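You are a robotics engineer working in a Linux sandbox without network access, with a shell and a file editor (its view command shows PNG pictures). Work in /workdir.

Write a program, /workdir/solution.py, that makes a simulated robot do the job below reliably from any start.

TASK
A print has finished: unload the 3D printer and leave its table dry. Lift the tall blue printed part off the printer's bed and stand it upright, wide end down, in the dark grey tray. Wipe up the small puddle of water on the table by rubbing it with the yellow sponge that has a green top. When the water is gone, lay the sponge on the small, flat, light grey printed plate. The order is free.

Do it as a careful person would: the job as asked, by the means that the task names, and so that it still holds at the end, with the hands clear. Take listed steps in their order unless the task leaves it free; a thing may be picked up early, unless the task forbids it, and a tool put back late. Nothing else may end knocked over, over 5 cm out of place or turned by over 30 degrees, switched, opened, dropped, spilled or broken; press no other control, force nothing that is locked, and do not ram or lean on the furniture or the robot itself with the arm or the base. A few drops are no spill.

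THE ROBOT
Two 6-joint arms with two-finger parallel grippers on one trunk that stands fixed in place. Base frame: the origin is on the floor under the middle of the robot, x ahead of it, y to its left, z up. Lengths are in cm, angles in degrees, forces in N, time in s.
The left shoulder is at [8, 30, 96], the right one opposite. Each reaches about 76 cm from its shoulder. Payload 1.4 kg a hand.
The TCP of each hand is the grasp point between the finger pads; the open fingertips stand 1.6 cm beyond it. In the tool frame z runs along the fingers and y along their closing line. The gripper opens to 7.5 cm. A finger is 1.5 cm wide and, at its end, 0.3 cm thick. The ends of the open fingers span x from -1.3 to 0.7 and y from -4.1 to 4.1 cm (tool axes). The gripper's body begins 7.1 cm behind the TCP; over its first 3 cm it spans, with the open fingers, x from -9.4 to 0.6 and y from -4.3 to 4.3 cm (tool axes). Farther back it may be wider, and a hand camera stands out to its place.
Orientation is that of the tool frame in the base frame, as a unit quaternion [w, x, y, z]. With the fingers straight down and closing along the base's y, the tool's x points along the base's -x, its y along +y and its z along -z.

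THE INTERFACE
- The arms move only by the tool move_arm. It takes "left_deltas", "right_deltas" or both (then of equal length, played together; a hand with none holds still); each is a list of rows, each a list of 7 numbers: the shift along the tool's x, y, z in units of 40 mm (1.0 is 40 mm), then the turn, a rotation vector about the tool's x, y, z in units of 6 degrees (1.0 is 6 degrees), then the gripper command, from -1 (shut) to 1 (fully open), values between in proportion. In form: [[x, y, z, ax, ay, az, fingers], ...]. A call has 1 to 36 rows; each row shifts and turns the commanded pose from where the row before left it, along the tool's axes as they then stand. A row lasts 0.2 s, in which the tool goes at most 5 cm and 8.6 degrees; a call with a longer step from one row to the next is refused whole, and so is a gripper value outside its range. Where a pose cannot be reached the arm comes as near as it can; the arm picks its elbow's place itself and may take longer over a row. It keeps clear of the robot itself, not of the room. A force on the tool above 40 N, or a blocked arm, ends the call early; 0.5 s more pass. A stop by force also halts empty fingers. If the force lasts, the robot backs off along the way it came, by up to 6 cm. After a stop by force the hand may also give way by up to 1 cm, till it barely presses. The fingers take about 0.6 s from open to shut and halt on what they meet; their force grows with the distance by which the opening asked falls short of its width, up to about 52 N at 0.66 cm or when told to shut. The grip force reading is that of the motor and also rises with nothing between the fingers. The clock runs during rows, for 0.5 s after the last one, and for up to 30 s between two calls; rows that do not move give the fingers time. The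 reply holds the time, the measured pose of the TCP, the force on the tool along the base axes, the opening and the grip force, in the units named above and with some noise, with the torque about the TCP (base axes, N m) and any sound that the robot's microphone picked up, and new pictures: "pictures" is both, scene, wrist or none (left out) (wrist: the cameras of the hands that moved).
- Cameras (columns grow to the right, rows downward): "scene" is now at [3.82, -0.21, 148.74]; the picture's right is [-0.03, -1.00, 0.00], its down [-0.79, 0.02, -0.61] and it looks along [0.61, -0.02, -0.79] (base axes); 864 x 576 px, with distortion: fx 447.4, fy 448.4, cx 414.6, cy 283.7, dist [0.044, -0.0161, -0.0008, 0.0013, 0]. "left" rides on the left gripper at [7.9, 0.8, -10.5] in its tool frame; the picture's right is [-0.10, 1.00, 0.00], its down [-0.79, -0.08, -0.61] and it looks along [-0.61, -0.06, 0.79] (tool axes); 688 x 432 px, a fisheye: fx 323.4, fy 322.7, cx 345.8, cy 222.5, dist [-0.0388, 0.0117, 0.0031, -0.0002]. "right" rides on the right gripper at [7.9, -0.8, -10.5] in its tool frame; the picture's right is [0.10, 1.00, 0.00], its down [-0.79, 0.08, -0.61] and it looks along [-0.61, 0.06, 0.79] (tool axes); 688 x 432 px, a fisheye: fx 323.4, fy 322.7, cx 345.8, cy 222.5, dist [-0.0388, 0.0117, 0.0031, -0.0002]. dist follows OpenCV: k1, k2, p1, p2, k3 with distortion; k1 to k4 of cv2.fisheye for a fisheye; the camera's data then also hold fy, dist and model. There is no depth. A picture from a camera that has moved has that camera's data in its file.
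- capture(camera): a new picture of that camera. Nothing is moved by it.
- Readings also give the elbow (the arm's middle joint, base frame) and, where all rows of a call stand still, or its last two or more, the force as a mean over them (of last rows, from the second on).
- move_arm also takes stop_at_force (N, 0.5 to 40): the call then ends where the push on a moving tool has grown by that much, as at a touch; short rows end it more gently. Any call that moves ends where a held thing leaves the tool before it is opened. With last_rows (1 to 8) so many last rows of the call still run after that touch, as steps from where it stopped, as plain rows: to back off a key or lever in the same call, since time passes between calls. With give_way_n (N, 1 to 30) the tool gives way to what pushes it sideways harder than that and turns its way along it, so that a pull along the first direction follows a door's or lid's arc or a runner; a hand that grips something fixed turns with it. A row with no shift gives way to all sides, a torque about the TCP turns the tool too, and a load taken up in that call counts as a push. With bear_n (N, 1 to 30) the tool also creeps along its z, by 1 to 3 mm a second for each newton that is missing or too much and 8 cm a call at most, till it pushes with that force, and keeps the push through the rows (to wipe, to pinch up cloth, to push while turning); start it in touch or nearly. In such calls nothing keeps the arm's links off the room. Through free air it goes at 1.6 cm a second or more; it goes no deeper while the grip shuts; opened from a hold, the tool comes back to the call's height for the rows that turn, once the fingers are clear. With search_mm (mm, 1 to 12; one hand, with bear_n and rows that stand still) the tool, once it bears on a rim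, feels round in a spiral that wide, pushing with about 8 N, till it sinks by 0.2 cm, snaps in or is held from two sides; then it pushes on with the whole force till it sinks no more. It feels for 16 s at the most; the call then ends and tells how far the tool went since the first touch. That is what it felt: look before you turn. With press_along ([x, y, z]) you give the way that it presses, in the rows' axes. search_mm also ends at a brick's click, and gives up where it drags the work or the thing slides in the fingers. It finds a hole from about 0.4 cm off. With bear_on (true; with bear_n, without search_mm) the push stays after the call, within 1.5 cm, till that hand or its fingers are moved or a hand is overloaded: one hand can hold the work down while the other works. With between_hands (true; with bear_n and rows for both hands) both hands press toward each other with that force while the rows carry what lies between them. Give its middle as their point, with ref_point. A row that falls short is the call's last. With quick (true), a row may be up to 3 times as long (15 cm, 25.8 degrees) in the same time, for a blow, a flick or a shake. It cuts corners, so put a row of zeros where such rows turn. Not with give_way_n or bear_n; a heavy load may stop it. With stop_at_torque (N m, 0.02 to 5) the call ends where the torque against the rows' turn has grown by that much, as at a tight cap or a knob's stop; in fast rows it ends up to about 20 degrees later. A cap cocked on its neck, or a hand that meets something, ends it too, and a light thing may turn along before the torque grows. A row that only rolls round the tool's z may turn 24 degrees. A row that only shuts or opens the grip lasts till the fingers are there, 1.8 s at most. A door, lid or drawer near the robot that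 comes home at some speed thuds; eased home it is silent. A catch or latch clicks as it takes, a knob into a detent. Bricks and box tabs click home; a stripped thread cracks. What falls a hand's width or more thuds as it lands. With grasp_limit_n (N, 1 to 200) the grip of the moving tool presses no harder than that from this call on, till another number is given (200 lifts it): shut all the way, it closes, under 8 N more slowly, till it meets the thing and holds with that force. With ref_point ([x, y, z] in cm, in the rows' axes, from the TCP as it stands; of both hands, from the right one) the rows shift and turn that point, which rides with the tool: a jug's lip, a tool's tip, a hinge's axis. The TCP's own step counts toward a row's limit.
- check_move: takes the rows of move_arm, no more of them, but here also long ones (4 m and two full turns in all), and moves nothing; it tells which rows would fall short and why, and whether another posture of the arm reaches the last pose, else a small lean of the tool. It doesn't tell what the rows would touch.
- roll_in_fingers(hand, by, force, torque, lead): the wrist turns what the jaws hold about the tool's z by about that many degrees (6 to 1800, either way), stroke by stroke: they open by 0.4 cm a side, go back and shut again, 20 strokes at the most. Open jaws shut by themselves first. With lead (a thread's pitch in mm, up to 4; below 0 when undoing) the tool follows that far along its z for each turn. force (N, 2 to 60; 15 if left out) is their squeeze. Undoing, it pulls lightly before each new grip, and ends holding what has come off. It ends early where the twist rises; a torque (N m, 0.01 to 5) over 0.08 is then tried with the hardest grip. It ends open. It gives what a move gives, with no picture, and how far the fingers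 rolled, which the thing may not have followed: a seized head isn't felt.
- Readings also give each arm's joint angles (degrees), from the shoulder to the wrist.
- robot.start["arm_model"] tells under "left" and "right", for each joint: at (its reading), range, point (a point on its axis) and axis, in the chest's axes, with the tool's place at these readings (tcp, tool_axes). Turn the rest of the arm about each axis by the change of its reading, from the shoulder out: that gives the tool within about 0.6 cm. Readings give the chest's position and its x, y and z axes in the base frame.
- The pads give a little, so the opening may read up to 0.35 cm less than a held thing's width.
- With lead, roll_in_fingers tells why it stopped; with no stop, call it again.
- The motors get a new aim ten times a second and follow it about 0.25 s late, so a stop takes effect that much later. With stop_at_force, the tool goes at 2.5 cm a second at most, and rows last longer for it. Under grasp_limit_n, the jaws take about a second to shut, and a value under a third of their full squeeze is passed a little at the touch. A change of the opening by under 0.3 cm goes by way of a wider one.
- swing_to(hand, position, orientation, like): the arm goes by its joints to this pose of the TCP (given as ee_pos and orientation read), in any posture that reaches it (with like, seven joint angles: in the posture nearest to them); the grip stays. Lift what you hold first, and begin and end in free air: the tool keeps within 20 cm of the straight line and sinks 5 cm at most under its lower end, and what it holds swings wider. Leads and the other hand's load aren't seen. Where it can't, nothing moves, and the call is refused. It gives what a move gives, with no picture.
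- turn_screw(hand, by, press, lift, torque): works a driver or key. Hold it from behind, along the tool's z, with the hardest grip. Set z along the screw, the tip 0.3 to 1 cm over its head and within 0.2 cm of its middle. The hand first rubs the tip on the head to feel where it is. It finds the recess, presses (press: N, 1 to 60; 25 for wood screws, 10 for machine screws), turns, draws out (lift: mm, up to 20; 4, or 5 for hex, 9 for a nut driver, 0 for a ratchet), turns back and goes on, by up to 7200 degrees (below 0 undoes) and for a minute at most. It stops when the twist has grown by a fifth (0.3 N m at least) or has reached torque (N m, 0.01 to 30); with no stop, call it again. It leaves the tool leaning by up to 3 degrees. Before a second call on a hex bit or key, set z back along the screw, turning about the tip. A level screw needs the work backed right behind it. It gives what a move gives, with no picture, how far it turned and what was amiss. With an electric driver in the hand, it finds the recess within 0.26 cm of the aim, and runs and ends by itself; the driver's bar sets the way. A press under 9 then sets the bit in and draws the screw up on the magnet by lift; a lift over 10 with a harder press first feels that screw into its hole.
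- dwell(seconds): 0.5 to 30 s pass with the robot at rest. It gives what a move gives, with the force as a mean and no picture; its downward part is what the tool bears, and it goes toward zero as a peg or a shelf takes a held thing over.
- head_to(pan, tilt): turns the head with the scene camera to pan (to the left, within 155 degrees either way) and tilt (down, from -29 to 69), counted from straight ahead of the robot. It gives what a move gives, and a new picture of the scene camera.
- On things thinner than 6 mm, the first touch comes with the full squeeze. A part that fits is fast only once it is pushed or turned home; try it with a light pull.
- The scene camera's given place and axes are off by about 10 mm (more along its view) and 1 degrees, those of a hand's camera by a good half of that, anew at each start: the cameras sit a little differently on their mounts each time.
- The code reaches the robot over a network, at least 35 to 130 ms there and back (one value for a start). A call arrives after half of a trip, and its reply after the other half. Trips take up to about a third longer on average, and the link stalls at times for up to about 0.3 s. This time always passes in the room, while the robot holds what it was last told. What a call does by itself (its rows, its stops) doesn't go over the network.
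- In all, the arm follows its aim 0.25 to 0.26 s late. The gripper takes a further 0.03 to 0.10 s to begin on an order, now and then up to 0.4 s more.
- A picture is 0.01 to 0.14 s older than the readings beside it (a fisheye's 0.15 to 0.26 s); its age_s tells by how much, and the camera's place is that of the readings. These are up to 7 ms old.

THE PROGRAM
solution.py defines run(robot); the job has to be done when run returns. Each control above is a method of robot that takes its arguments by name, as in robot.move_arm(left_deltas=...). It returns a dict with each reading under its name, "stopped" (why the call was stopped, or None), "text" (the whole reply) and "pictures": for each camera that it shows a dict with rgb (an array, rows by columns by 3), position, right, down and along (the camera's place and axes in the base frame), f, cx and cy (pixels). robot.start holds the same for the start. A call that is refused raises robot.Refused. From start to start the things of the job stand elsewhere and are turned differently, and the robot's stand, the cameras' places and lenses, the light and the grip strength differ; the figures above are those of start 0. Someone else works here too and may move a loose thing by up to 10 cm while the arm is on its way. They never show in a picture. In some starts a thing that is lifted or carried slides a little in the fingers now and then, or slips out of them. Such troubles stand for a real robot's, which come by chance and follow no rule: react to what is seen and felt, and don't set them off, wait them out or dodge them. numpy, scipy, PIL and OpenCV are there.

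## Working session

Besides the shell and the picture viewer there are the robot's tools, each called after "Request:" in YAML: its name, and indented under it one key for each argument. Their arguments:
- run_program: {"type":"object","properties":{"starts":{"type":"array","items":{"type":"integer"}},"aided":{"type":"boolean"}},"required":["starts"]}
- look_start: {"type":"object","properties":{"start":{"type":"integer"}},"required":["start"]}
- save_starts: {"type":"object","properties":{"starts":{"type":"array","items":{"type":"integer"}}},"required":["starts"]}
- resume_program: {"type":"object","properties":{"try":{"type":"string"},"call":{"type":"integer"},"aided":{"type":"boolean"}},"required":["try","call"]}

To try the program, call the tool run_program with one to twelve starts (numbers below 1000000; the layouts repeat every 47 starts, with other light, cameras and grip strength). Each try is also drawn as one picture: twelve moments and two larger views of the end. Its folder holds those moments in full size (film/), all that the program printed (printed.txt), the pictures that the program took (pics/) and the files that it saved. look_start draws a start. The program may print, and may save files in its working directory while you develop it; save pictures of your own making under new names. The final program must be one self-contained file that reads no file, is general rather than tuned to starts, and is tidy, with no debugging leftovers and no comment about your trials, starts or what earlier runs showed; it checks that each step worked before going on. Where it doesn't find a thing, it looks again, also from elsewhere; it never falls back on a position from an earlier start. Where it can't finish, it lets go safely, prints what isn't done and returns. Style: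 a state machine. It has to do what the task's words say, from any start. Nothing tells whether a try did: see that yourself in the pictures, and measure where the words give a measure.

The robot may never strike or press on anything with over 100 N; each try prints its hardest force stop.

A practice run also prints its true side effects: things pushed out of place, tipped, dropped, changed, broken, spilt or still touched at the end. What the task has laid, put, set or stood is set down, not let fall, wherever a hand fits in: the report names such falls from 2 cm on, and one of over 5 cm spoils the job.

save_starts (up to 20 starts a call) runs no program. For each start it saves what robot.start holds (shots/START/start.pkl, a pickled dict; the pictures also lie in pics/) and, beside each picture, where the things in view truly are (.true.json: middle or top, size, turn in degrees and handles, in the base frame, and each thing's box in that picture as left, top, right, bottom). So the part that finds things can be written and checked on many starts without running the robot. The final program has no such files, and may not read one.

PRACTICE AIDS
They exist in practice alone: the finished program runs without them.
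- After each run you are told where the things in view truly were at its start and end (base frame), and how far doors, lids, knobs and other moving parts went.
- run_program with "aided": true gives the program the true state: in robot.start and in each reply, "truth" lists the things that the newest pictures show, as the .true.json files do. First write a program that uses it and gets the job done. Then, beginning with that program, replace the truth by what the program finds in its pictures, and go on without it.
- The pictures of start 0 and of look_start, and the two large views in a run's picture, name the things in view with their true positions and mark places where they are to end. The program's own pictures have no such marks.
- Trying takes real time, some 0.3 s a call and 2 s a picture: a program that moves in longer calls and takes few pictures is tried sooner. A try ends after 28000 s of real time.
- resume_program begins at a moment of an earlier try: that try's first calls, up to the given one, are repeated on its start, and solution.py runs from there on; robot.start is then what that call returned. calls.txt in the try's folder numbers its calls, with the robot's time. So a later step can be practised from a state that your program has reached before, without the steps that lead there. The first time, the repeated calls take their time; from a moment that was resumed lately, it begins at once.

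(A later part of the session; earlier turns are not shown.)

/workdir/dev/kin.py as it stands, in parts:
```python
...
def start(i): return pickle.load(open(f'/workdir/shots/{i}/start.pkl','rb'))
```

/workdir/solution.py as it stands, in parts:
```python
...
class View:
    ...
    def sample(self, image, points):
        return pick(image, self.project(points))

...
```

```bash
cd /workdir; sed -n 640,1130p solution.py
```

```text
        inside, outside = (cv2.distanceTransform(np.uint8(grow(free, 5) == k), cv2.DIST_L2, 5) for k in (1, 0))
        self.room = (inside - outside) * CELL
        self.wet = opened(closed(dim & ((blue > 0.015) | glare) & free, 5), 3)

    def room_at(self, points):
        """How far each point lies from the nearest thing or edge; below zero inside a thing."""
        cells = (np.asarray(points)[:, :2] - self.points[0, 0, :2]) / CELL
        return pick(self.room, cells[None, :, ::-1])[0]

    def stands_out(self, patch):
        """How much darker a patch is than most of the table close round it."""
        around = (grow(patch, 4) > grow(patch, 2)) & (self.room > 0)
        return np.median(self.dark[patch]) - np.percentile(self.dark[around], 75) if around.any() else 0.0

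    def puddle(self):
        """The points of the puddle, if there is one."""
        best = max(patches(self.wet, PUDDLE_AREA / CELL ** 2), key=self.stands_out, default=None)
        return self.points[best] if best is not None and self.stands_out(best) > WET_CONTRAST else None

    def drops(self, middle, contrast):
        """The points of what is left of a puddle, down to specks of that contrast, if anything is.

        A speck that clings to a thing is its shadow.
        """
        distance = np.linalg.norm(self.points - middle, axis=-1)
        near = distance < WIPE_RADIUS + 2
        drops = [p for p in patches(self.wet * near, DROP_AREA / CELL ** 2) if self.stands_out(p) > WET_CONTRAST]
        specks = [p for p in patches(opened(self.speckle > contrast, 2) * near, 3)
                  if distance[p].max() < WIPE_RADIUS and self.room[p].min() > 0.3 and self.room[p].mean() > 1.1]
        return self.points[np.any(drops or specks, axis=0)] if drops or specks else None


# ---------------------------------------------------------------- the robot

class Arm:
    """Moves are made from the measured pose, because the soft joints rest a little off their aim."""

    def __init__(self, robot, side):
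        self.robot, self.side = robot, side
        self.outward = 1 if side == "left" else -1
        self.root = np.array([6.0, 30.0 * self.outward, 96.0])
        self.length = UPPER_ARM + FOREARM
        self.opening = FULL_OPENING
        self.camera_correction = NO_STEP
        self.height_error = 0.0     # how much too high the readings are, as found at the last grip
        self.lean_error = 0.0       # and how much too level
        self.read(robot.start)

    def read(self, reply):
        w, x, y, z = reply[f"{self.side}_orientation"]
        self.pose = Pose(np.array(reply[f"{self.side}_ee_pos"], float), Rotation.from_quat([x, y, z, w]).as_matrix())
        self.width = reply[f"{self.side}_width"]
        self.elbow = np.array(reply[f"{self.side}_elbow"], float)

    @property
    def heading(self):
        return bearing(self.pose.axes[:, 1]) - 90

    @property
    def holding(self):
        return self.opening == 0 and self.width > 1.2

    def heading_to(self, point):
        return bearing(point - self.root)

    def links(self, pose):
        """The way out along the arm's plane, the shoulder, the forearm's end and the wrist."""
        wrist = pose.place(WRIST)
        out = towards(self.heading_to(wrist))
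        link = unit(out * (pose.axes[:, 2] @ out) + UP * pose.axes[2, 2])
        return out, self.root + 2 * out, wrist - WRIST_LINK * link, wrist

    def spare_reach(self, pose):
        _, shoulder, end, _ = self.links(pose)
        return self.length - np.linalg.norm(end - shoulder)

    def within_reach(self, pose):
        _, shoulder, end, _ = self.links(pose)
        return pose.shifted(min(self.spare_reach(pose) - LEAST_SPARE, 0.0) * unit(end - shoulder))

    def raised(self, rise):
        """The tool's pose after a turn at the shoulder alone, which asks for no more reach."""
        out, shoulder, _, _ = self.links(self.pose)
        pitch = turn(np.cross(out, UP) * np.degrees(rise / flat_distance(self.pose.at, shoulder)))
        return Pose(shoulder + pitch @ (self.pose.at - shoulder), pitch @ self.pose.axes)

    def leeway(self, pose):
        """How far a pose lies inside the arm's limits, with five degrees of a joint counted as 1 cm."""
        out, shoulder, end, wrist = self.links(pose)
        span = np.linalg.norm(end - shoulder)
        rise, link_rise = (bearing([v @ out, v[2]]) for v in (end - shoulder, wrist - end))
        droop = arccos((FOREARM ** 2 + span ** 2 - UPPER_ARM ** 2) / (2 * FOREARM * span))
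        bend = wrap(rise - droop - link_rise)
        roll = arccos(pose.axes[:, 0] @ np.cross(np.cross(UP, out), unit(wrist - end)))
        return min(self.length - span, span - 14, (bend + 74) / 5, (101 - bend) / 5, (110 - roll) / 5)

    def hand_balls(self, pose):
        """Balls that cover the hand from the wrist to the roots of the fingers."""
        _, _, end, wrist = self.links(pose)
        palm = pose.place([[-4.4, y, -10.0] for y in (-4.5, 0.0, 4.5)])
        middles = [*palm, (palm[1] + wrist) / 2, wrist, (wrist + end) / 2, end]
        return [(middle, 5.0) for middle in middles] + [(middle, 3.0) for middle in pose.place(HAND_CAMERA)]

    def balls(self):
        _, shoulder, end, _ = self.links(self.pose)
        middles = [*np.linspace(end, self.elbow, 9), *np.linspace(self.elbow, shoulder, 9)]
        return self.hand_balls(self.pose) + [(middle, 5.0) for middle in middles]

    def freedom(self, pose, part):
        """The leeway at a pose, or the hand's distance from the tall part where that is less."""
        if not part:
            return self.leeway(pose)
        stem = part.place(np.linspace(0, PART.size[2], 8)[:, None] * UP)
        gaps = [np.linalg.norm(stem - middle, axis=1).min() - radius for middle, radius in self.hand_balls(pose)]
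        return min(self.leeway(pose), min(gaps) - STEM_RADIUS)

    def stand_off(self, pose, way):
        """The pose shifted by the whole way, or by as much of it as is in reach."""
        poses = [pose.shifted(share * way) for share in (1.0, 0.85, 0.7, 0.55)]
        return next((p for p in poses if self.leeway(p) > LEAST_SPARE), poses[-1])

    def fingers(self):
        """The two fingers as convex pieces in tool axes."""
        return [np.array([[x, side * (self.width / 2 + y), z]
                          for back, thickness, z in ((-1.3, 0.35, 1.6), (-9.4, 2.7, -7.0))
                          for x in (back, 0.7) for y in (0, thickness)]) for side in (-1, 1)]

    def play(self, steps, **options):
        grip = 2 * self.opening / FULL_OPENING - 1
        rows = [[*map(float, step[:3] / ROW_SHIFT), *map(float, step[3:] / ROW_TURN), grip] for step in steps]
        for first in range(0, len(rows), ROWS_PER_CALL):
            reply = self.robot.move_arm(**{f"{self.side}_deltas": rows[first:first + ROWS_PER_CALL]}, **options)
            self.read(reply)
            if reply["stopped"]:
                if "force" in reply["stopped"] and self.spare_reach(self.pose) < NEARLY_STRAIGHT:
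                    self.length -= 0.3      # from now on the arm stays more bent
                raise StepFailed(f"the {self.side} arm stopped: {reply['stopped']}")
        return reply

    def wait(self, seconds, **options):
        return self.play(np.zeros((round(seconds / ROW_TIME), 6)), **options)

    def move(self, *poses, speed=FAST):
        """Goes through the poses, as far as they are in reach. A nearly straight arm is given time to come to rest."""
        poses, steps = [self.within_reach(pose) for pose in poses], []
        for here, there in zip((self.pose, *poses), poses):
            shift, spin = there.at - here.at, rotvec(here.axes.T @ there.axes)
            count = int(max(np.linalg.norm(shift), np.linalg.norm(spin) / 2.2) / (speed * ROW_TIME)) + 1
            steps += [np.r_[shift @ here.axes @ turn(spin * k / count), spin] / count for k in range(count)]
        self.play(steps)
        if self.spare_reach(self.pose) < NEARLY_STRAIGHT:
            self.wait(1.2)

    def shift(self, *ways, speed=STEADY):
        self.move(*(self.pose.shifted(by) for by in np.cumsum(ways, axis=0)), speed=speed)

    def error(self, pose):
        """How far the tool is from a pose, with six degrees counted as 1 cm."""
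        return max(np.linalg.norm(pose.at - self.pose.at), np.linalg.norm(rotvec(pose.axes.T @ self.pose.axes)) / 6)

    def reach(self, pose, speed=STEADY, tolerance=0.35):
        """Moves to a pose and takes out what the joints' sag leaves."""
        self.move(pose, speed=speed)
        pose = self.within_reach(pose)
        for _ in range(3):
            if self.error(pose) < tolerance:
                break
            self.move(pose, speed=min(speed, SLOW))
        if self.error(pose) > tolerance + 1.5:
            raise StepFailed(f"the {self.side} hand did not get to its place")

    def rise_to(self, z):
        if self.pose.at[2] < z - 1:
            self.shift(UP * (z - self.pose.at[2]))

    def go_aside(self, x, y, heading, lean):
        """To a place at travelling height on the arm's own side."""
        place = Pose(np.array([x, y * self.outward, TRAVEL_Z]), tool_axes(heading * self.outward, lean))
        if np.linalg.norm(place.at - self.pose.at) > 4:
            self.rise_to(TRAVEL_Z - 1)
            self.move(place)
        if np.linalg.norm(place.at - self.pose.at) > 6:
            raise StepFailed(f"the {self.side} hand did not get to its side of the table")

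    def unfold(self):
        """Raises a hand that hangs low: straight up, or slanting outward where the robot's body is in the way."""
        for aside in (0.0, 15.0, 25.0):
            if self.pose.at[2] < TRAVEL_Z - 4:
                self.shift([0.0, aside * self.outward, TRAVEL_Z - 1 - self.pose.at[2]])
        if self.pose.at[2] < TRAVEL_Z - 4:
            raise StepFailed(f"the {self.side} hand did not get up above the table")

    def withdraw(self):
        """Takes the open fingers off a thing: straight up if they point down, else back.

        A low hand rises first, since its camera may hang inside the tray's rim.
        """
        ahead = towards(self.heading)
        if self.pose.axes[2, 2] < -0.6:
            self.shift(5 * UP)
        else:
            rise = 3 * UP if self.pose.at[2] < BED_Z + 7 else 0 * UP
            self.shift(rise)
            self.shift(rise - 11 * ahead)
            self.go_aside(34, 33, 0, 40)

    def touch_down(self, goal):
        """Sinks in short steps till the hand stays behind them; returns how far above the goal that is.

        A longer first step takes up the joints' friction, which would feel like a touch.
        """
        self.reach(goal.shifted(HOVER * UP), SLOW, 0.6)
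        self.shift(-HOVER / 2 * UP, speed=SLOW)
        heights = [self.pose.at[2]]
        while self.holding and len(heights) < 20 and heights[-1] > goal.at[2] - 3.0:
            self.shift(-SINK_STEP * UP, speed=SLOW)
            heights.append(self.pose.at[2])
            lags = [steps * SINK_STEP - (heights[-1 - steps] - heights[-1]) for steps in range(min(len(heights), 5))]
            if max(lags) > (0.75 if heights[-1] < goal.at[2] + 1.2 else 1.3):
                return heights[-1] - goal.at[2]
        raise StepFailed(f"the {self.side} hand did not feel its load touch down")

    def shut(self, force):
        self.opening = 0
        self.wait(1.6, grasp_limit_n=force)

    def open(self, opening=FULL_OPENING):
        self.opening = min(opening, FULL_OPENING)
        self.wait(0.8)

    def let_go(self):
        """Opens by stages, so that the thing settles between the fingers."""
        self.open(self.width + 1.0)
        self.open()

    def look(self):
        view = View(self.wait(ROW_TIME, pictures="wrist")["pictures"][self.side], self.camera_correction)
        view.hide(view.silhouette(self.fingers(), self.pose), 5)
        return view

    def look_from(self, x, y, heading):
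        """A picture of the table from the raised hand, which then goes back."""
        start = self.pose
        self.move(Pose(np.array([x, y, LOOKOUT_Z]), tool_axes(heading, 35)))
        view = self.look()
        self.move(start)
        return view

    def calibrate(self):
        """Finds the hand camera's true place from the fingertips, seen against the light table."""
        lightness = -np.inf
        for count, (x, y) in enumerate(((30, 30), (29, 40), (33, 22), (36, 36), (30, 48))):
            self.go_aside(x, y, 0, 12)
            view = self.look()
            lightness = np.maximum(lightness, view.lightness)
            correction = camera_correction(view, self.pose, lightness) if count else None
            if correction:
                self.camera_correction = correction
                return


class Head:
    """The head camera. Its given pose is corrected by things that a hand has measured as well."""

    def __init__(self, robot, arms):
        self.robot, self.arms = robot, arms
        self.sightings = {}
        self.correction = NO_STEP

    def look(self, angles=HEAD_ANGLES[0]):
        reply = self.robot.head_to(pan=angles[0], tilt=angles[1])
        return View(reply["pictures"]["scene"], self.correction)

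    def hide_arms(self, view):
        for arm in self.arms:
            view.hide_balls(arm.balls())
            view.hide(view.silhouette(arm.fingers(), arm.pose), 6)

    def learn(self, shape, view, seen, measured):
        """Turns and shifts the camera so that what it has seen lies where the hand has measured it."""
        seen, measured = seen.place(shape.middle), measured.place(shape.middle)
        self.sightings[shape] = unit(view.pose.local(seen)), view.given.local(measured)

        def misfit(x):
            gaps = [np.cross(ray, Pose.step(x).local(point)) / 0.4 for ray, point in self.sightings.values()]
            return np.r_[np.ravel(gaps), x / [0.8, 0.8, 1.2, 0.8, 0.8, 0.8]]

        self.correction = Pose.step(least_squares(misfit, np.zeros(6)).x)
        view.pose = view.given @ self.correction


# ---------------------------------------------------------------- choosing poses

def choose(candidates, merit):
    return max(candidates, key=merit)


def lean_of(up):
    """The tool's lean at which this direction in tool axes points up."""
    return float(np.degrees(np.arctan2(-up[0], -up[2])))


def hand_pose(held, at, heading, lean):
    """The tool's pose that brings the middle of a held thing's underside to a point."""
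    axes = tool_axes(heading, lean)
    return Pose(at - axes @ held.at, axes)


def placing(arm, held, at, heading, lean):
    """The same pose as the arm reads it, with the errors that were found at the grip."""
    return hand_pose(held, at + arm.height_error * UP, heading, lean + arm.lean_error)


def rests_on(thing, support, shape, margin):
    offset = np.abs(support.local(thing.at)[:2])
    return bool(np.all(offset < np.array(shape.size[:2]) / 2 - margin)) and thing.tilt < 20


def plan_part_grip(arm, part):
    """The steepest grip on the stem that leaves some reach to spare: a steep hand keeps its camera high."""
    point = part.place(PART_GRIP_HEIGHT * UP)
    heading = arm.heading_to(point)

    def gripping(lean, short):
        return Pose(point - short * towards(heading), tool_axes(heading, lean))

    def merit(choice):
        lean, short = choice
        leeway = arm.leeway(gripping(*choice))
        return 20 * min(leeway, LEAST_SPARE) + 0.15 * min(leeway, 2.4) - 0.03 * lean - 0.4 * short ** 2

    return gripping(*choose(product(range(*PART_GRIP_LEAN), np.arange(0, 3.5, 0.15)), merit))


def gripped_lying(grip, part):
    """The fallen part's pose in tool axes once the shutting fingers have turned it into line."""
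    stem = part.local(grip.at)[2] * UP
    axes = tool_axes(0, lean_of(part.axes[:, 2] @ grip.axes)).T
    return Pose(grip.local(part.place(stem)) * [1, 0, 1] - axes @ stem, axes)


def can_stand(held):
    """Whether a part held like this can be set on its foot with the hand camera clear of the table."""
    return 0 < lean_of(held.axes[:, 2]) < PART_GRIP_LEAN[1] and held.inverse().at[2] > PART_GRIP_HEIGHT - 0.5


def plan_pick_up(arm, things, printer_front):
    """A grip from above on the fallen part's stem, if there is one: best one that can also stand it up."""
    part = things[PART]
    edges = np.vstack([pose.place(shape.edges()) for shape, pose in things.items() if shape is not PART])
    foot = np.vstack([FOOT.pieces[0] * [share, share, 1] for share in (0.0, 0.5, 1.0)])
    fingers = np.vstack(arm.fingers())
    tips = [[0.0, side * (PICK_UP_OPENING / 2 + 0.2), z] for side in (-1, 1) for z in (-1.0, 1.5)]

    def gripping(height, skew, lean, roll):
        heading = bearing(part.axes[:, 2]) + skew
        return Pose(part.place(height * UP) + (0.4 + 0.04 * abs(roll)) * UP,
                    turn(roll * towards(heading)) @ tool_axes(heading, lean))

    def spare(grip):
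        gaps = cdist(grip.place(HAND_CAMERA), edges), cdist(HAND_CAMERA, gripped_lying(grip, part).place(foot))
        return [min(arm.leeway(grip), arm.leeway(grip.shifted(-5 * grip.axes[:, 2]))) - LEAST_SPARE,
                min(map(np.min, gaps)) - HAND_CAMERA_RADIUS - 0.3,
                cdist(grip.place(tips)[:, :2], edges[:, :2]).min() - 0.5,
                printer_front - grip.place(fingers)[:, 0].max()]

    def merit(choice):
        height, skew, lean, roll = choice
        grip = gripping(*choice)
        return (2 * np.minimum(spare(grip), 1.2).sum() + 3.5 * can_stand(gripped_lying(grip, part)) + 0.2 * height
                - 0.08 * abs(wrap(skew, 180)) - 0.06 * abs(roll) - 0.02 * lean)

    skews = [flip + skew for flip in (0, 180) for skew in (0, -15, 15, -30, 30)]
    choices = product((11.8, 10.2, 8.8, 7.5), skews, range(-12, 45, 7), range(-20, 21, 10))
    choices = [choice for choice in choices if min(spare(gripping(*choice))) > 0]
    return gripping(*choose(choices, merit)) if choices else None


def plan_lay_down(arm, held, table):
    """A pose that lays the fallen part on a free spot, turned so that a grip that can stand it up is in reach."""
    lean = lean_of(held.axes[:, 2])
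    lean -= np.sign(lean) * ON_ITS_SIDE.tilt
    height = ON_ITS_SIDE.place(held.inverse().at[2] * UP)[2] + 0.4 + arm.height_error

    def laying(spot, twist):
        return Pose(spot + height * UP, tool_axes(arm.heading_to(spot) + twist, lean))

    def merit(choice):
        pose = laying(*choice)
        part = pose @ held
        steep = Pose(part.place(PART_GRIP_HEIGHT * UP), tool_axes(bearing(part.axes[:, 2]), -5))
        reach = min(arm.leeway(p.shifted(rise * UP)) for p in (pose, steep) for rise in (0, HOVER + 2))
        room = table.room_at([part.at, pose.at, pose.place(HAND_CAMERA[1])]) - [5, 5, 1]
        return (min(reach, 2.0) + min(*room, 2.0) + 3 * min(reach, *room, 0.8)
                - 0.01 * flat_distance(pose.at, arm.pose.at))

    return laying(*choose(product(grid((34, 54, 4, 48), TABLE_Z, 3).reshape(-1, 3), range(-100, 101, 20)), merit))


def plan_set_down(arm, held, things):
    """A pose that stands the part in the tray while the low hand camera clears the rim and the table.

    The hand comes from the left of the head's line of sight, so that the head sees the part's foot.
    """
    tray = things[TRAY]
    ahead = towards(arm.heading_to(tray.at))
    edges = np.vstack([pose.place(shape.edges()) for shape, pose in things.items() if shape is not PART])

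    def setting(along, across, twist, tip):
        spot = tray.place([along, across, TRAY_FLOOR + PART.size[0] / 2 * np.sin(np.radians(tip))])
        heading = arm.heading_to(spot) + twist
        return spot - CREEP * towards(heading), heading, lean_of(held.axes[:, 2]) - tip

    def merit(choice):
        along, across, twist, tip = choice
        camera = hand_pose(held, *setting(*choice)).shifted(CREEP / 2 * ahead).place(HAND_CAMERA)
        gap = min(cdist(camera, edges).min(), camera[:, 2].min() - TABLE_Z - TRAY_FLOOR) - HAND_CAMERA_RADIUS
        leeway = arm.leeway(placing(arm, held, *setting(*choice)).shifted(HOVER * UP))
        nearer = (tray.axes[:, 0] @ ahead) * along <= 0
        return (min(gap, 1.8) + min(gap, 0.7) + 2 * min(leeway, 1.5) - 0.04 * tip - 0.003 * abs(twist + 10)
                - 0.02 * max(twist, 0) - (0.07 if nearer else 0.3) * abs(along) - 1.2 * abs(across))

    choices = product((0, -1.5, 1.5, -3, 3), (0, -1, 1), range(-30, 11, 10), range(0, 16, 3))
    return placing(arm, held, *setting(*choose(choices, merit)))


def plan_sponge_grip(arm, sponge, goals):
    """A grip across the sponge, leaning as far as it takes to reach the places where it has to go."""

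    def gripping(lean, flip, roll):
        point = sponge.place([0, 0, SPONGE_GRIP_HEIGHT + 0.03 * abs(roll)])
        return Pose(point, turn(roll * sponge.axes[:, 0]) @ tool_axes(sponge.yaw + flip, lean))

    def merit(choice):
        lean, _, roll = choice
        grip = gripping(*choice)
        poses = [grip, grip.shifted(-7 * grip.axes[:, 2])]
        poses += [Pose(at_height(goal, TABLE_Z + 9), tool_axes(arm.heading_to(goal), lean)) for goal in goals]
        return min(*map(arm.leeway, poses), 1.5) - 0.04 * abs(lean - 32) - 0.06 * abs(roll)

    return gripping(*choose(product(range(24, 47, 2), (0, 180), range(-15, 16, 3)), merit))


def plan_tip(arm, sponge):
    """A pose beside the upper half of the green side of a sponge on its edge, and the push from there."""
    push = -sponge.axes[:, 2]
    beside = sponge.place(SPONGE.middle) + 2.8 * UP - 4.5 * push
    poses = [Pose(beside, tool_axes(bearing(push) + side, lean)) for side in (-90, 90) for lean in (10, 20, 30, 40)]
    return choose(poses, lambda p: min(arm.leeway(p), arm.leeway(p.shifted(7.5 * push)), 2.0)), 7.5 * push


def plan_wipe(arm, held, table, water, part):
    """The hand's path: down on the dry table beside the water, across it, then to and fro.

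    Where a thing is in the way a stroke ends short of it, by as much as the water allows. The squeezed
    sponge is narrower than its outline.
    """
    margin = np.clip(table.room_at(water).min() - WIPE_OVERLAP, *WIPE_MARGIN)
    middle, lean = water.mean(axis=0), lean_of(held.axes[:, 2])
    footprint = SPONGE.edges(1.5) * [1, 1, 0]

    def room(at, heading):
        return min(table.room_at(Pose.upright(at, heading).place(footprint)).min() - margin,
                   arm.freedom(placing(arm, held, at, heading, lean), part) - LEAST_SPARE)

    def beside(heading, side):
        way = towards(heading + side)
        return middle + way * (((water - middle) @ way).max() + (footprint @ towards(side)).max() + 1.0)

    def merit(choice):
        twist, side = choice
        heading = arm.heading_to(middle) + twist
        rooms = [min(room(at, heading), 2.2) for at in np.linspace(beside(heading, side), middle, 3)]
        above = arm.leeway(placing(arm, held, beside(heading, side) + HOVER * UP, heading, lean))
        return (np.dot(rooms, [1.0, 0.2, 0.6]) + 2 * min(above, 1.3) - 0.01 * abs(twist)
                + 0.3 * abs(np.sin(np.radians(side))))

    def passable(start, end):
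        return all(room(at, heading) > 0 for at in np.linspace(end, start, 4, endpoint=False))

    twist, side = choose(product((0, -15, 15, -30, 30), range(0, 360, 45)), merit)
    heading = arm.heading_to(middle) + twist
    lanes = (0, -2.2, 2.2, -2.2, 2.2, 0)
    strokes = [-5.0 * towards(side)] + [[x, y * (-1) ** k, 0] for k, x in enumerate(lanes) for y in (-4.8, 4.8)]
    detours = sorted(grid((-7, 7.5, -7, 7.5), 0, 0.5).reshape(-1, 3), key=np.linalg.norm)
    path = [beside(heading, side)]
    for stroke in strokes:
        ends = middle + turn(UP * heading) @ stroke + detours
        path.append(next((end for end in ends if passable(path[-1], end)), path[-1]))
    return [placing(arm, held, at, heading, lean) for at in path]
```

```bash
cd /workdir; sed -n 1130,1669p solution.py
```

```text
def plan_lay(arm, held, plate, part):
    """A pose that lays the sponge on the plate, as nearly along it as the arm allows."""
    spot = plate.place([0, 0, PLATE.size[2]])

    def laying(skew):
        heading = plate.yaw + skew
        return hand_pose(held, spot - CREEP * towards(heading), heading, lean_of(held.axes[:, 2]))

    def merit(skew):
        pose = laying(skew)
        return min(arm.freedom(pose, part), arm.leeway(pose.shifted(HOVER * UP)), 1.2) - 0.02 * abs(wrap(skew, 180))

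    return laying(choose(range(-180, 180, 6), merit))


def plan_lookouts(arm, goal, part):
    """Poses near a goal from which the hand camera sees past the sponge, the freest first."""
    side = goal.axes[:, 1]
    back = np.cross(UP, side)
    poses = [goal.shifted(way) for way in (HOVER * UP + 3 * back + 9 * side, HOVER * UP + 3 * back - 9 * side,
                                           11 * UP + 5 * back)]
    return sorted((p for p in poses if arm.freedom(p, part) > 0.3), key=lambda p: -arm.freedom(p, part))


def plan_put_down(arm, held, table, part):
    """A pose that sets a held thing on a dry spot of the table, where a steep hand can grip it again."""
    lean = lean_of(held.axes[:, 2])
    water = table.puddle()

    def putting(spot, lean):
        return placing(arm, held, spot, arm.heading_to(spot), lean)

    def merit(spot):
        pose = putting(spot, low_lean)
        room = table.room_at([spot, *pose.place(HAND_CAMERA)]) - [5, 2, 2]
        dry = np.inf if water is None else cdist([spot], water).min() - 10
        reach = min(arm.freedom(pose, part), arm.leeway(putting(spot, min(lean, PART_GRIP_LEAN[0]))))
        return min(*room, dry, reach, 3.0) - 0.03 * flat_distance(spot, arm.pose.at)

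    low_lean = min(lean, max(lean - 15, 85))
    return putting(choose(grid((38, 62, -44, 44), TABLE_Z, 4).reshape(-1, 3), merit), low_lean)


# ---------------------------------------------------------------- the job

class State(Enum):
    PREPARE = auto()
    SURVEY = auto()
    APPROACH_PART = auto()
    GRASP_PART = auto()
    FETCH_PART = auto()
    LIFT_PART = auto()
    REGRIP_PART = auto()
    PICK_UP_PART = auto()
    TURN_PART = auto()
    SET_PART = auto()
    TIP_SPONGE = auto()
    GRASP_SPONGE = auto()
    CHECK_WATER = auto()
    WIPE = auto()
    LAY_SPONGE = auto()
    RECOVER = auto()
    PUT_DOWN = auto()
    FINISHED = auto()


class Job:
    """Each state has a method of its name, which returns the next state or raises StepFailed."""

    def __init__(self, robot):
        self.robot = robot
        self.left, self.right = self.arms = Arm(robot, "left"), Arm(robot, "right")
        self.head = Head(robot, self.arms)
        self.visits = Counter()
        self.things = {}            # shape -> pose, as last seen
        self.sponge_view = None     # the picture in which the sponge was last seen
        self.obstacle = None        # the tall part's last known pose, which the right arm keeps clear of
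        self.printer_front = FREE_TABLE_END - 10.0      # x of its keys and bed, until the part on the bed shows it
        self.target = None          # the part's pose as the hand that goes for it has measured it
        self.origin = None          # where that hand has gripped the part, till the part is clear of that place
        self.held = None            # the pose in tool axes of what is being carried
        self.puddle = None          # where the water was first seen
        self.viewpoint = 0          # which of the views showed it; the water is checked from there
        self.table = None           # the last map of the table from that viewpoint
        self.water = None           # the points that are wet on that map
        self.cramped = None         # those of them that lay close to a thing when they were wiped
        self.undone = ["nothing has been done"]

    def run(self):
        state = State.PREPARE
        while state is not State.FINISHED:
            self.visits[state] += 1
            try:
                state = getattr(self, state.name.lower())()
            except (StepFailed, self.robot.Refused) as trouble:
                print(f"{state.name} failed: {trouble}")
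                state = State.RECOVER if self.visits[State.RECOVER] < SETBACKS + 2 * ATTEMPTS else State.FINISHED
        print("Not done: " + "; ".join(self.undone) + "." if self.undone else "The job is done.")

    def may_try(self, state):
        return self.visits[state] < ATTEMPTS and self.visits[State.RECOVER] < SETBACKS

    @property
    def fallen(self):
        return PART in self.things and self.things[PART].tilt > 45

    # -------- seeing and checking

    def views(self):
        """Pictures of the table: from the head, turned this way and that, then from the left hand."""
        for angles in HEAD_ANGLES:
            view = self.head.look(angles)
            self.head.hide_arms(view)
            yield view
        for lookout in LOOKOUTS:
            yield self.left.look_from(*lookout)

    def look_round(self, wanted):
        """Finds the things and the water; looks again from elsewhere while something wanted is missing.

        The faintest specks count only while the sponge is in the hand; those that outlast the wipes are grain.
        """
        contrast = SPECK_CONTRAST * ((1.0 if self.right.holding else 1.5) + 0.2 * self.visits[State.WIPE])
        plate, self.things = self.things.get(PLATE), {}
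        for count, view in enumerate(self.views()):
            found = self.find_things(view, plate)
            if SPONGE not in self.things:
                self.sponge_view = view
            self.things = {**found, **self.things}
            self.obstacle = self.things.get(PART, self.obstacle)
            table = TableMap(view, found)
            puddle = table.puddle() if self.puddle is None else None
            if puddle is not None:
                self.puddle, self.viewpoint = puddle.mean(axis=0), count
            if count == self.viewpoint:
                self.table = table
                self.water = None if self.puddle is None else table.drops(self.puddle, contrast)
            if self.puddle is not None and count >= self.viewpoint and all(shape in self.things for shape in wanted):
                return

    def find_things(self, view, last_plate):
        """A plate that the sponge covers keeps the place where it was last seen."""
        part = find_part(view)
        sponge = None if self.right.holding else find_sponge(view)
        for shape, pose in ((PART, part), (SPONGE, sponge)):
            if pose:
                view.hide(view.silhouette(shape.pieces, pose), 2)
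        tray, plate = find_flat(view, TRAY), find_flat(view, PLATE)
        covered = sponge and last_plate and flat_distance(sponge.at, last_plate.at) < 8
        if covered and not (plate and flat_distance(plate.at, last_plate.at) < FARTHEST_MOVE):
            plate = last_plate
        if sponge and plate and flat_distance(sponge.at, plate.at) < 5:
            middle = sponge.place(SPONGE.middle)
            sponge = sponge.shifted(view.on_level(view.project(middle), middle[2] + PLATE.size[2]) - middle)
        return {shape: pose for shape, pose in zip((PART, SPONGE, TRAY, PLATE), (part, sponge, tray, plate)) if pose}

    def feel_and_see(self, arm, shape):
        """Checks that the thing is still in the hand, and measures how it lies there.

        Returns the picture, and whether it showed the thing clearly.
        """
        if not arm.holding:
            raise StepFailed(f"the {shape.name} is not in the hand")
        view = arm.look()
        pose = measure_held(view, shape, arm.pose, self.held, view.silhouette([np.vstack(arm.fingers())], arm.pose))
        if pose:
            self.held = arm.pose.inverse() @ pose
        return view, pose is not None

    def sponge_follows(self):
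        """Whether the sponge keeps its place in the right hand's picture while the hand draws back."""
        arm = self.right
        before = SPONGE.colour(arm.look()) > 0.5
        arm.shift(-4 * towards(arm.heading_to(arm.pose.at)), speed=SLOW)
        after = SPONGE.colour(arm.look()) > 0.5
        return (before & after).sum() > max(0.55 * (before | after).sum(), 4000)

    def leave(self, arm):
        """Takes a hand away from what it has let go. A sponge that has caught on a finger is lowered again."""
        place = arm.pose
        for _ in range(3):
            arm.withdraw()
            if arm is self.left or not self.sponge_follows():
                return
            print("The sponge has caught on a finger.")
            arm.reach(place, SLOW, 0.4)
        raise StepFailed("the sponge does not come off the finger")

    # -------- states

    def prepare(self):
        for arm in self.arms:
            arm.unfold()
            arm.calibrate()
        return State.SURVEY

    def survey(self):
        """With the hands out of the way, sees what is left to do."""
        for arm in self.arms:
            arm.go_aside(21, 56, 60, 20)
        self.look_round((PART, TRAY, SPONGE, PLATE))
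        part, tray, sponge, plate = (self.things.get(shape) for shape in (PART, TRAY, SPONGE, PLATE))
        standing = part and tray and not on_bed(part) and rests_on(part, tray, TRAY, 2.5)
        laid = sponge and plate and rests_on(sponge, plate, PLATE, 1.5)
        checks = {"the blue part does not stand in the tray": standing,
                  "the water was not found": self.puddle is not None,
                  "the table is still wet": self.water is None,
                  "the sponge does not lie on the plate": laid}
        self.undone = [fault for fault, good in checks.items() if not good]
        if part and on_bed(part):
            self.printer_front = part.at[0] - PRINTER_FRONT
        if part and tray and not (standing or self.fallen) and self.may_try(State.APPROACH_PART):
            return State.APPROACH_PART
        if self.fallen and tray and self.may_try(State.PICK_UP_PART):
            if plan_pick_up(self.left, self.things, self.printer_front):
                return State.PICK_UP_PART
            print("The blue part has fallen over where the hand cannot get at it.")
        to_wipe = self.water is not None and self.may_try(State.WIPE)
        if sponge and (to_wipe or (plate and not laid)):
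            step = State.TIP_SPONGE if sponge.tilt > 45 else State.GRASP_SPONGE
            if self.may_try(step):
                return step
        return State.FINISHED

    def approach_part(self):
        """Closes in on the stem by stages, measuring it anew at each."""
        arm, part = self.left, self.things[PART]
        arm.go_aside(34, 33, 0, 40)
        distances = [17.0, 8.0, 3.0]
        for _ in range(7):
            grip = plan_part_grip(arm, part)
            heading = arm.heading_to(grip.at)
            stage = grip.shifted(-distances[0] * towards(heading))
            if distances[0] > 10:
                arm.reach(Pose(stage.at, tool_axes(heading, min(lean_of(grip.axes[2]), 88))), FAST, 1.5)
            else:
                arm.reach(stage, SLOW, 0.6)
            seen = measure_part(arm.look(), part)
            if not seen:
                raise StepFailed("the hand camera does not see the blue part")
            expected, part = part, levelled(seen, arm.pose)
            if np.linalg.norm(part.at - expected.at) < 0.7 + distances[0] / 4:
                distances.pop(0)
            if not distances:
                self.target = part
                return State.GRASP_PART
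        raise StepFailed("the hand did not get in line with the blue part")

    def grasp_part(self):
        """Shuts the fingers once the hand camera shows the stem between them."""
        arm, part = self.left, self.target
        goal = plan_part_grip(arm, part)
        for _ in range(7):
            arm.reach(goal, GENTLE, 0.5)
            seen = measure_part(arm.look(), part)
            if not seen:    # the bed's edge hides the part from a hand that is too low
                goal = arm.raised(part.at[2] + PART_GRIP_HEIGHT + 1.5 - arm.pose.at[2])
                continue
            self.target = part = levelled(seen, arm.pose)
            hand = Pose.upright(arm.pose.at, arm.heading)
            depth, aside, above = hand.local(part.place(PART_GRIP_HEIGHT * UP))
            goal = plan_part_grip(arm, part)
            at_limit = hand.local(goal.at)[0] < 0.25
            if depth < GRIP_DEPTH[0] or (depth > GRIP_DEPTH[1] and not at_limit):
                continue
            if abs(aside) < 0.6 and abs(above) < 0.8:
                break
            goal = arm.raised(above).shifted(aside * hand.axes[:, 1])
        else:
            raise StepFailed("the hand did not get round the blue part")
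        if depth > GRIP_DEPTH[1] and self.visits[State.FETCH_PART] < 2:
            return State.FETCH_PART
        self.held = arm.pose.inverse() @ seen
        arm.height_error = part.at[2] - self.things[PART].at[2]
        arm.lean_error = lean_of(arm.pose.axes[2]) - lean_of(self.held.axes[:, 2])
        arm.shut(PART_GRIP_FORCE)
        if not 2.3 < arm.width < 3.8:
            arm.open()
            raise StepFailed("the fingers did not close on the stem")
        self.origin = arm.pose
        return State.LIFT_PART

    def fetch_part(self):
        """Slides a part at the end of the arm's reach a little nearer; lower down the fingers reach farther."""
        arm = self.left
        back = -towards(arm.heading)
        arm.reach(arm.raised(self.target.at[2] + PART_FETCH_HEIGHT - arm.pose.at[2]), GENTLE, 0.6)
        arm.shut(PINCH_FORCE)
        if arm.holding:
            arm.shift(1.8 * back + 0.3 * UP, speed=GENTLE / 2)
        arm.let_go()
        arm.shift(1.5 * back + UP, 1.5 * back + 2 * UP, speed=GENTLE)
        return State.GRASP_PART

    def lift_part(self):
        """Lifts the part clear of the bed's clips, and sees that it is, before drawing it out of the printer."""
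        arm = self.left
        for height in PART_LIFT + np.array([2.0, 3.5, 5.0]):
            arm.move(arm.raised(self.origin.at[2] + height - arm.pose.at[2]), speed=SLOW)
            _, seen = self.feel_and_see(arm, PART)
            if seen and self.held.inverse().at[2] > PART_LOOSE_HEIGHT and self.visits[State.REGRIP_PART] < 3:
                return State.REGRIP_PART
            if seen and (arm.pose @ self.held).at[2] > self.target.at[2] + PART_LIFT:
                break
        else:
            print("The blue part was not seen to come up.")
            return State.PUT_DOWN
        if on_bed(self.things[PART]):
            back = -towards(arm.heading)
            arm.shift(1.5 * back + UP, speed=1.0 if arm.spare_reach(arm.pose) < NEARLY_STRAIGHT else SLOW)
            way = back * (DRAW_OUT - flat_distance(arm.pose.at, self.origin.at))
            arm.shift(0.3 * way + UP, 0.7 * way, speed=SLOW)
        self.origin = None
        return State.SET_PART

    def regrip_part(self):
        """Stands a part that has slid down in the fingers back where it was, to grip it anew."""
        arm = self.left
        arm.reach(arm.raised(self.target.at[2] - (arm.pose @ self.held).at[2]), GENTLE, 0.5)
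        arm.let_go()
        return State.GRASP_PART

    def pick_up_part(self):
        """Lines the fingers up over the stem of a part that has fallen over, grips it and lifts it as it lies."""
        arm, part = self.left, self.things[PART]
        grip, distance = plan_pick_up(arm, self.things, self.printer_front), 12.0
        stem = part.local(grip.at)[2] * UP
        arm.go_aside(34, 33, 0, 40)
        arm.open(PICK_UP_OPENING)
        for _ in range(7):
            arm.reach(arm.stand_off(grip, -distance * grip.axes[:, 2]),
                      *((FAST, 1.5) if distance > 10 else (SLOW, 0.3)))
            seen = measure_fallen(arm.look(), part)
            if not seen or flat_distance(seen.at, self.things[PART].at) > 4:
                raise StepFailed("the hand camera does not show the fallen part where it was seen from afar")
            grip, part = grip.shifted(seen.place(stem) - part.place(stem)), seen
            miss = np.abs(grip.local(arm.pose.at)[:2])
            if distance < 10 and miss[0] < 1.0 and miss[1] < 0.5:
                break
            distance = 6.0
        else:
            raise StepFailed("the hand did not get over the fallen part")
        for distance in (3.0, 0.0):
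            arm.reach(grip.shifted(-distance * grip.axes[:, 2]), SLOW, 0.35)
        self.held, self.origin = gripped_lying(arm.pose, part), None
        arm.height_error = np.clip(part.place(stem)[2] - self.things[PART].place(stem)[2], -1.0, 1.0)
        arm.shut(PART_GRIP_FORCE)
        if not 2.3 < arm.width < 3.8:
            arm.open()
            raise StepFailed("the fingers did not close on the stem")
        arm.shift(3 * UP, -HOVER * arm.pose.axes[:, 2], speed=SLOW)
        return State.TURN_PART

    def turn_part(self):
        """Turns the part upright. One that could not be gripped for that is first laid nearer to the arm."""
        arm = self.left
        if not can_stand(self.held):
            return State.PUT_DOWN
        spot = np.array([50.0, 26.0, TABLE_Z + HOVER + 2])
        arm.move(placing(arm, self.held, spot, arm.heading_to(spot), lean_of(self.held.axes[:, 2])), speed=STEADY)
        self.feel_and_see(arm, PART)
        self.things[PART] = arm.pose @ self.held
        if self.fallen:
            raise StepFailed("the blue part did not come upright")
        return State.SET_PART

    def set_part(self):
        """Carries the part low till it hangs over the tray as that lies now, and lowers it till it stands."""
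        arm = self.left
        for _ in range(5):
            self.feel_and_see(arm, PART)
            self.see_tray()
            goal = plan_set_down(arm, self.held, self.things)
            above = goal.shifted(HOVER * UP)
            if np.linalg.norm(above.at - arm.pose.at) < 3.5:
                break
            if arm.pose.at[2] > above.at[2] + 3:
                arm.shift(UP * (above.at[2] + 1 - arm.pose.at[2]))
            arm.reach(above, tolerance=1.0)
        else:
            raise StepFailed("the part did not get over the tray")
        if arm.touch_down(goal) > 1.6 and self.visits[State.SET_PART] == 1:     # the tray may have been moved
            arm.shift(HOVER * UP)
            raise StepFailed("the part came to rest above the tray's floor")
        self.obstacle = Pose.upright(at_height((arm.pose @ self.held).at, TABLE_Z + TRAY_FLOOR))
        arm.let_go()
        self.leave(arm)
        return State.SURVEY

    def see_tray(self):
        """Finds the tray relative to the foot of the part in the hand."""
        for angles in HEAD_ANGLES:
            view = self.head.look(angles)
            part = (self.left.pose @ self.held).shifted(-self.left.height_error * UP)
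            foot = find_foot(view, part)
            if foot:
                self.head.learn(FOOT, view, foot, part)
            self.head.hide_arms(view)
            view.hide(view.silhouette(PART.pieces, part), 3)
            tray = find_flat(view, TRAY, self.things[TRAY])
            if tray:
                self.things[TRAY] = tray
                return
            self.left.shift(8 * towards(self.left.heading + 135))
        raise StepFailed("the tray is not in sight")

    def tip_sponge(self):
        """Pushes a sponge that stands on its edge over, so that it lies with the green side up."""
        arm = self.right
        start, push = plan_tip(arm, self.things[SPONGE])
        arm.move(arm.stand_off(start, 7 * UP))
        arm.open(0.5)
        arm.reach(start, SLOW, 0.6)
        arm.shift(push, speed=SLOW)
        self.leave(arm)
        arm.open()
        return State.SURVEY

    def grasp_sponge(self):
        """Lines the fingers up over the sponge before they sink: one that brushes it would tip it up."""
        arm, sponge = self.right, self.things[SPONGE]
        goals = [self.things[PLATE].at] if PLATE in self.things else []
        if self.water is not None:
            goals.append(self.puddle + 2 * towards(arm.heading_to(self.puddle)))
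        grip, distance = plan_sponge_grip(arm, sponge, goals), 12.0
        for _ in range(9):
            arm.reach(arm.stand_off(grip, -distance * grip.axes[:, 2]),
                      *((FAST, 1.5) if distance > 10 else (SLOW, 0.3)))
            sponge = measure_flat(arm.look(), SPONGE, sponge, arm.pose)
            if not sponge:
                raise StepFailed("the hand camera does not see the sponge")
            grip = plan_sponge_grip(arm, sponge, goals)
            miss = np.abs(grip.local(arm.pose.at)[:2])
            if distance < 10 and miss[0] < 1.2 and miss[1] < 0.25 and arm.error(Pose(arm.pose.at, grip.axes)) < 1:
                break
            distance = 5.0 if miss.max() < 4 else 12.0
        else:
            raise StepFailed("the hand did not get over the sponge")
        view, first_seen = self.sponge_view, self.things[SPONGE]
        if not view.fisheye and flat_distance(sponge.at, first_seen.at) < 3.5:
            self.head.learn(SPONGE, view, first_seen, Pose(at_height(sponge.at, first_seen.at[2]), sponge.axes))
        for distance in (4.2, 3.4, 2.4, 0.0):
            arm.reach(grip.shifted(-distance * grip.axes[:, 2]), SLOW, 0.35)
        held = arm.pose.inverse() @ sponge
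        self.held = Pose(held.at * [1, 0, 1], tool_axes(0, lean_of(held.axes[:, 2])).T)
        arm.height_error = sponge.at[2] - first_seen.at[2]
        arm.shut(SPONGE_GRIP_FORCE)
        if arm.width < SPONGE_HOLD_WIDTH and self.may_try(State.GRASP_SPONGE):
            arm.open()
            raise StepFailed("the fingers have no good hold of the sponge")
        arm.shift(-6 * arm.pose.axes[:, 2])
        self.feel_and_see(arm, SPONGE)
        return State.CHECK_WATER

    def check_water(self):
        """Close to a thing the strokes end short and can leave a trace too faint to see, so there it wipes twice."""
        arm = self.right
        arm.go_aside(43, 42, 15, lean_of(self.held.axes[:, 2]))
        self.feel_and_see(arm, SPONGE)
        self.look_round((PLATE,))
        if arm.width < SPONGE_HOLD_WIDTH and self.may_try(State.PUT_DOWN):
            return State.PUT_DOWN
        if self.water is None and self.visits[State.WIPE] == 1:
            self.water = self.cramped
        if self.water is not None and self.may_try(State.WIPE):
            return State.WIPE
        return State.LAY_SPONGE

    def wipe(self):
        arm = self.right
        cramped = self.table.room_at(self.water) < WIPE_OVERLAP + WIPE_MARGIN[1]
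        self.cramped = self.water[cramped] if cramped.any() else None
        path = plan_wipe(arm, self.held, self.table, self.water, self.obstacle)
        arm.move(arm.stand_off(path[0].shifted(HOVER * UP), 3 * UP))
        arm.touch_down(path[0])
        arm.shift(*np.diff([pose.at for pose in path], axis=0), speed=6.0)
        arm.shift(HOVER * UP)
        return State.CHECK_WATER

    def lay_sponge(self):
        """Measures the plate with the hand camera, past the sponge, and lowers the sponge on to it."""
        arm, plate, part = self.right, self.things.get(PLATE), self.obstacle
        if not plate:
            raise StepFailed("the plate is not in sight")
        seen = None
        for lookout in plan_lookouts(arm, plan_lay(arm, self.held, plate, part), part):
            arm.reach(lookout, FAST, 1.5)
            view, _ = self.feel_and_see(arm, SPONGE)
            view.hide(view.silhouette(SPONGE.pieces, arm.pose @ self.held), 12)
            view.balance(plate.at)
            seen = measure_flat(view, PLATE, plate.shifted(arm.height_error * UP), arm.pose)
            if seen:
                break
        if not (seen and flat_distance(seen.at, plate.at) < 3.2) and self.visits[State.LAY_SPONGE] < 3:
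            raise StepFailed("the hand camera does not show the plate where it was seen from afar")
        goal = plan_lay(arm, self.held, seen or plate.shifted(arm.height_error * UP), part)
        arm.move(goal.shifted(HOVER * UP), speed=STEADY)
        arm.touch_down(goal)
        arm.shift(SINK_STEP * UP, speed=SLOW)
        arm.let_go()
        self.leave(arm)
        return State.SURVEY

    def recover(self):
        """Takes up the work again with what is still in a hand; clears an empty hand away."""
        for arm in self.arms:
            arm.wait(1.2)   # fingers that have lost their load take this long to shut
        carrying = State.LIFT_PART if self.origin else State.TURN_PART if self.fallen else State.SET_PART
        for arm, last_step, first_step in ((self.left, carrying, carrying),
                                           (self.right, State.LAY_SPONGE, State.CHECK_WATER)):
            if arm.holding and self.may_try(last_step):
                return first_step
            if arm.holding and self.visits[State.PUT_DOWN] < ATTEMPTS:
                return State.PUT_DOWN
        for arm in self.arms:
            if arm.pose.at[0] > 26:
                arm.open()
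                self.leave(arm)
        return State.SURVEY

    def put_down(self):
        """Sets the thing in the hand back, or on a free spot of the table, to grip it anew or to give up on it."""
        if self.left.holding and self.fallen:
            arm, goal = self.left, plan_lay_down(self.left, self.held, self.table)
        elif self.left.holding:
            arm, goal = self.left, self.origin or plan_put_down(self.left, self.held, self.table, None)
        else:
            arm, goal = self.right, plan_put_down(self.right, self.held, self.table, self.obstacle)
        arm.rise_to(goal.at[2] + HOVER)
        arm.move(goal.shifted(HOVER * UP), speed=STEADY)
        arm.touch_down(goal)
        arm.let_go()
        self.leave(arm)
        return State.SURVEY


def run(robot):
    Job(robot).run()
```

```bash
cd /workdir; cmp solution.py dev/final_v8.py && echo same; python3 - <<'E'
import glob,random,re
used={int(re.search(r'start(\d+)',p).group(1)) for p in glob.glob('runs/*_start*')}
random.seed(9902)
rest=[k for k in range(47) if k not in (11,41,20,2,7,13,17,24,28,33,37,44,46)]
out=[]
for w in random.sample(rest,12):
    while True:
        s=random.randrange(1000,999000)
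        if s%47==w and s not in used: out.append(s);break
print(out)
E
```

```text
same
[538313, 586476, 930198, 440014, 121889, 207080, 95798, 88339, 304160, 157934, 23266, 279465]
```

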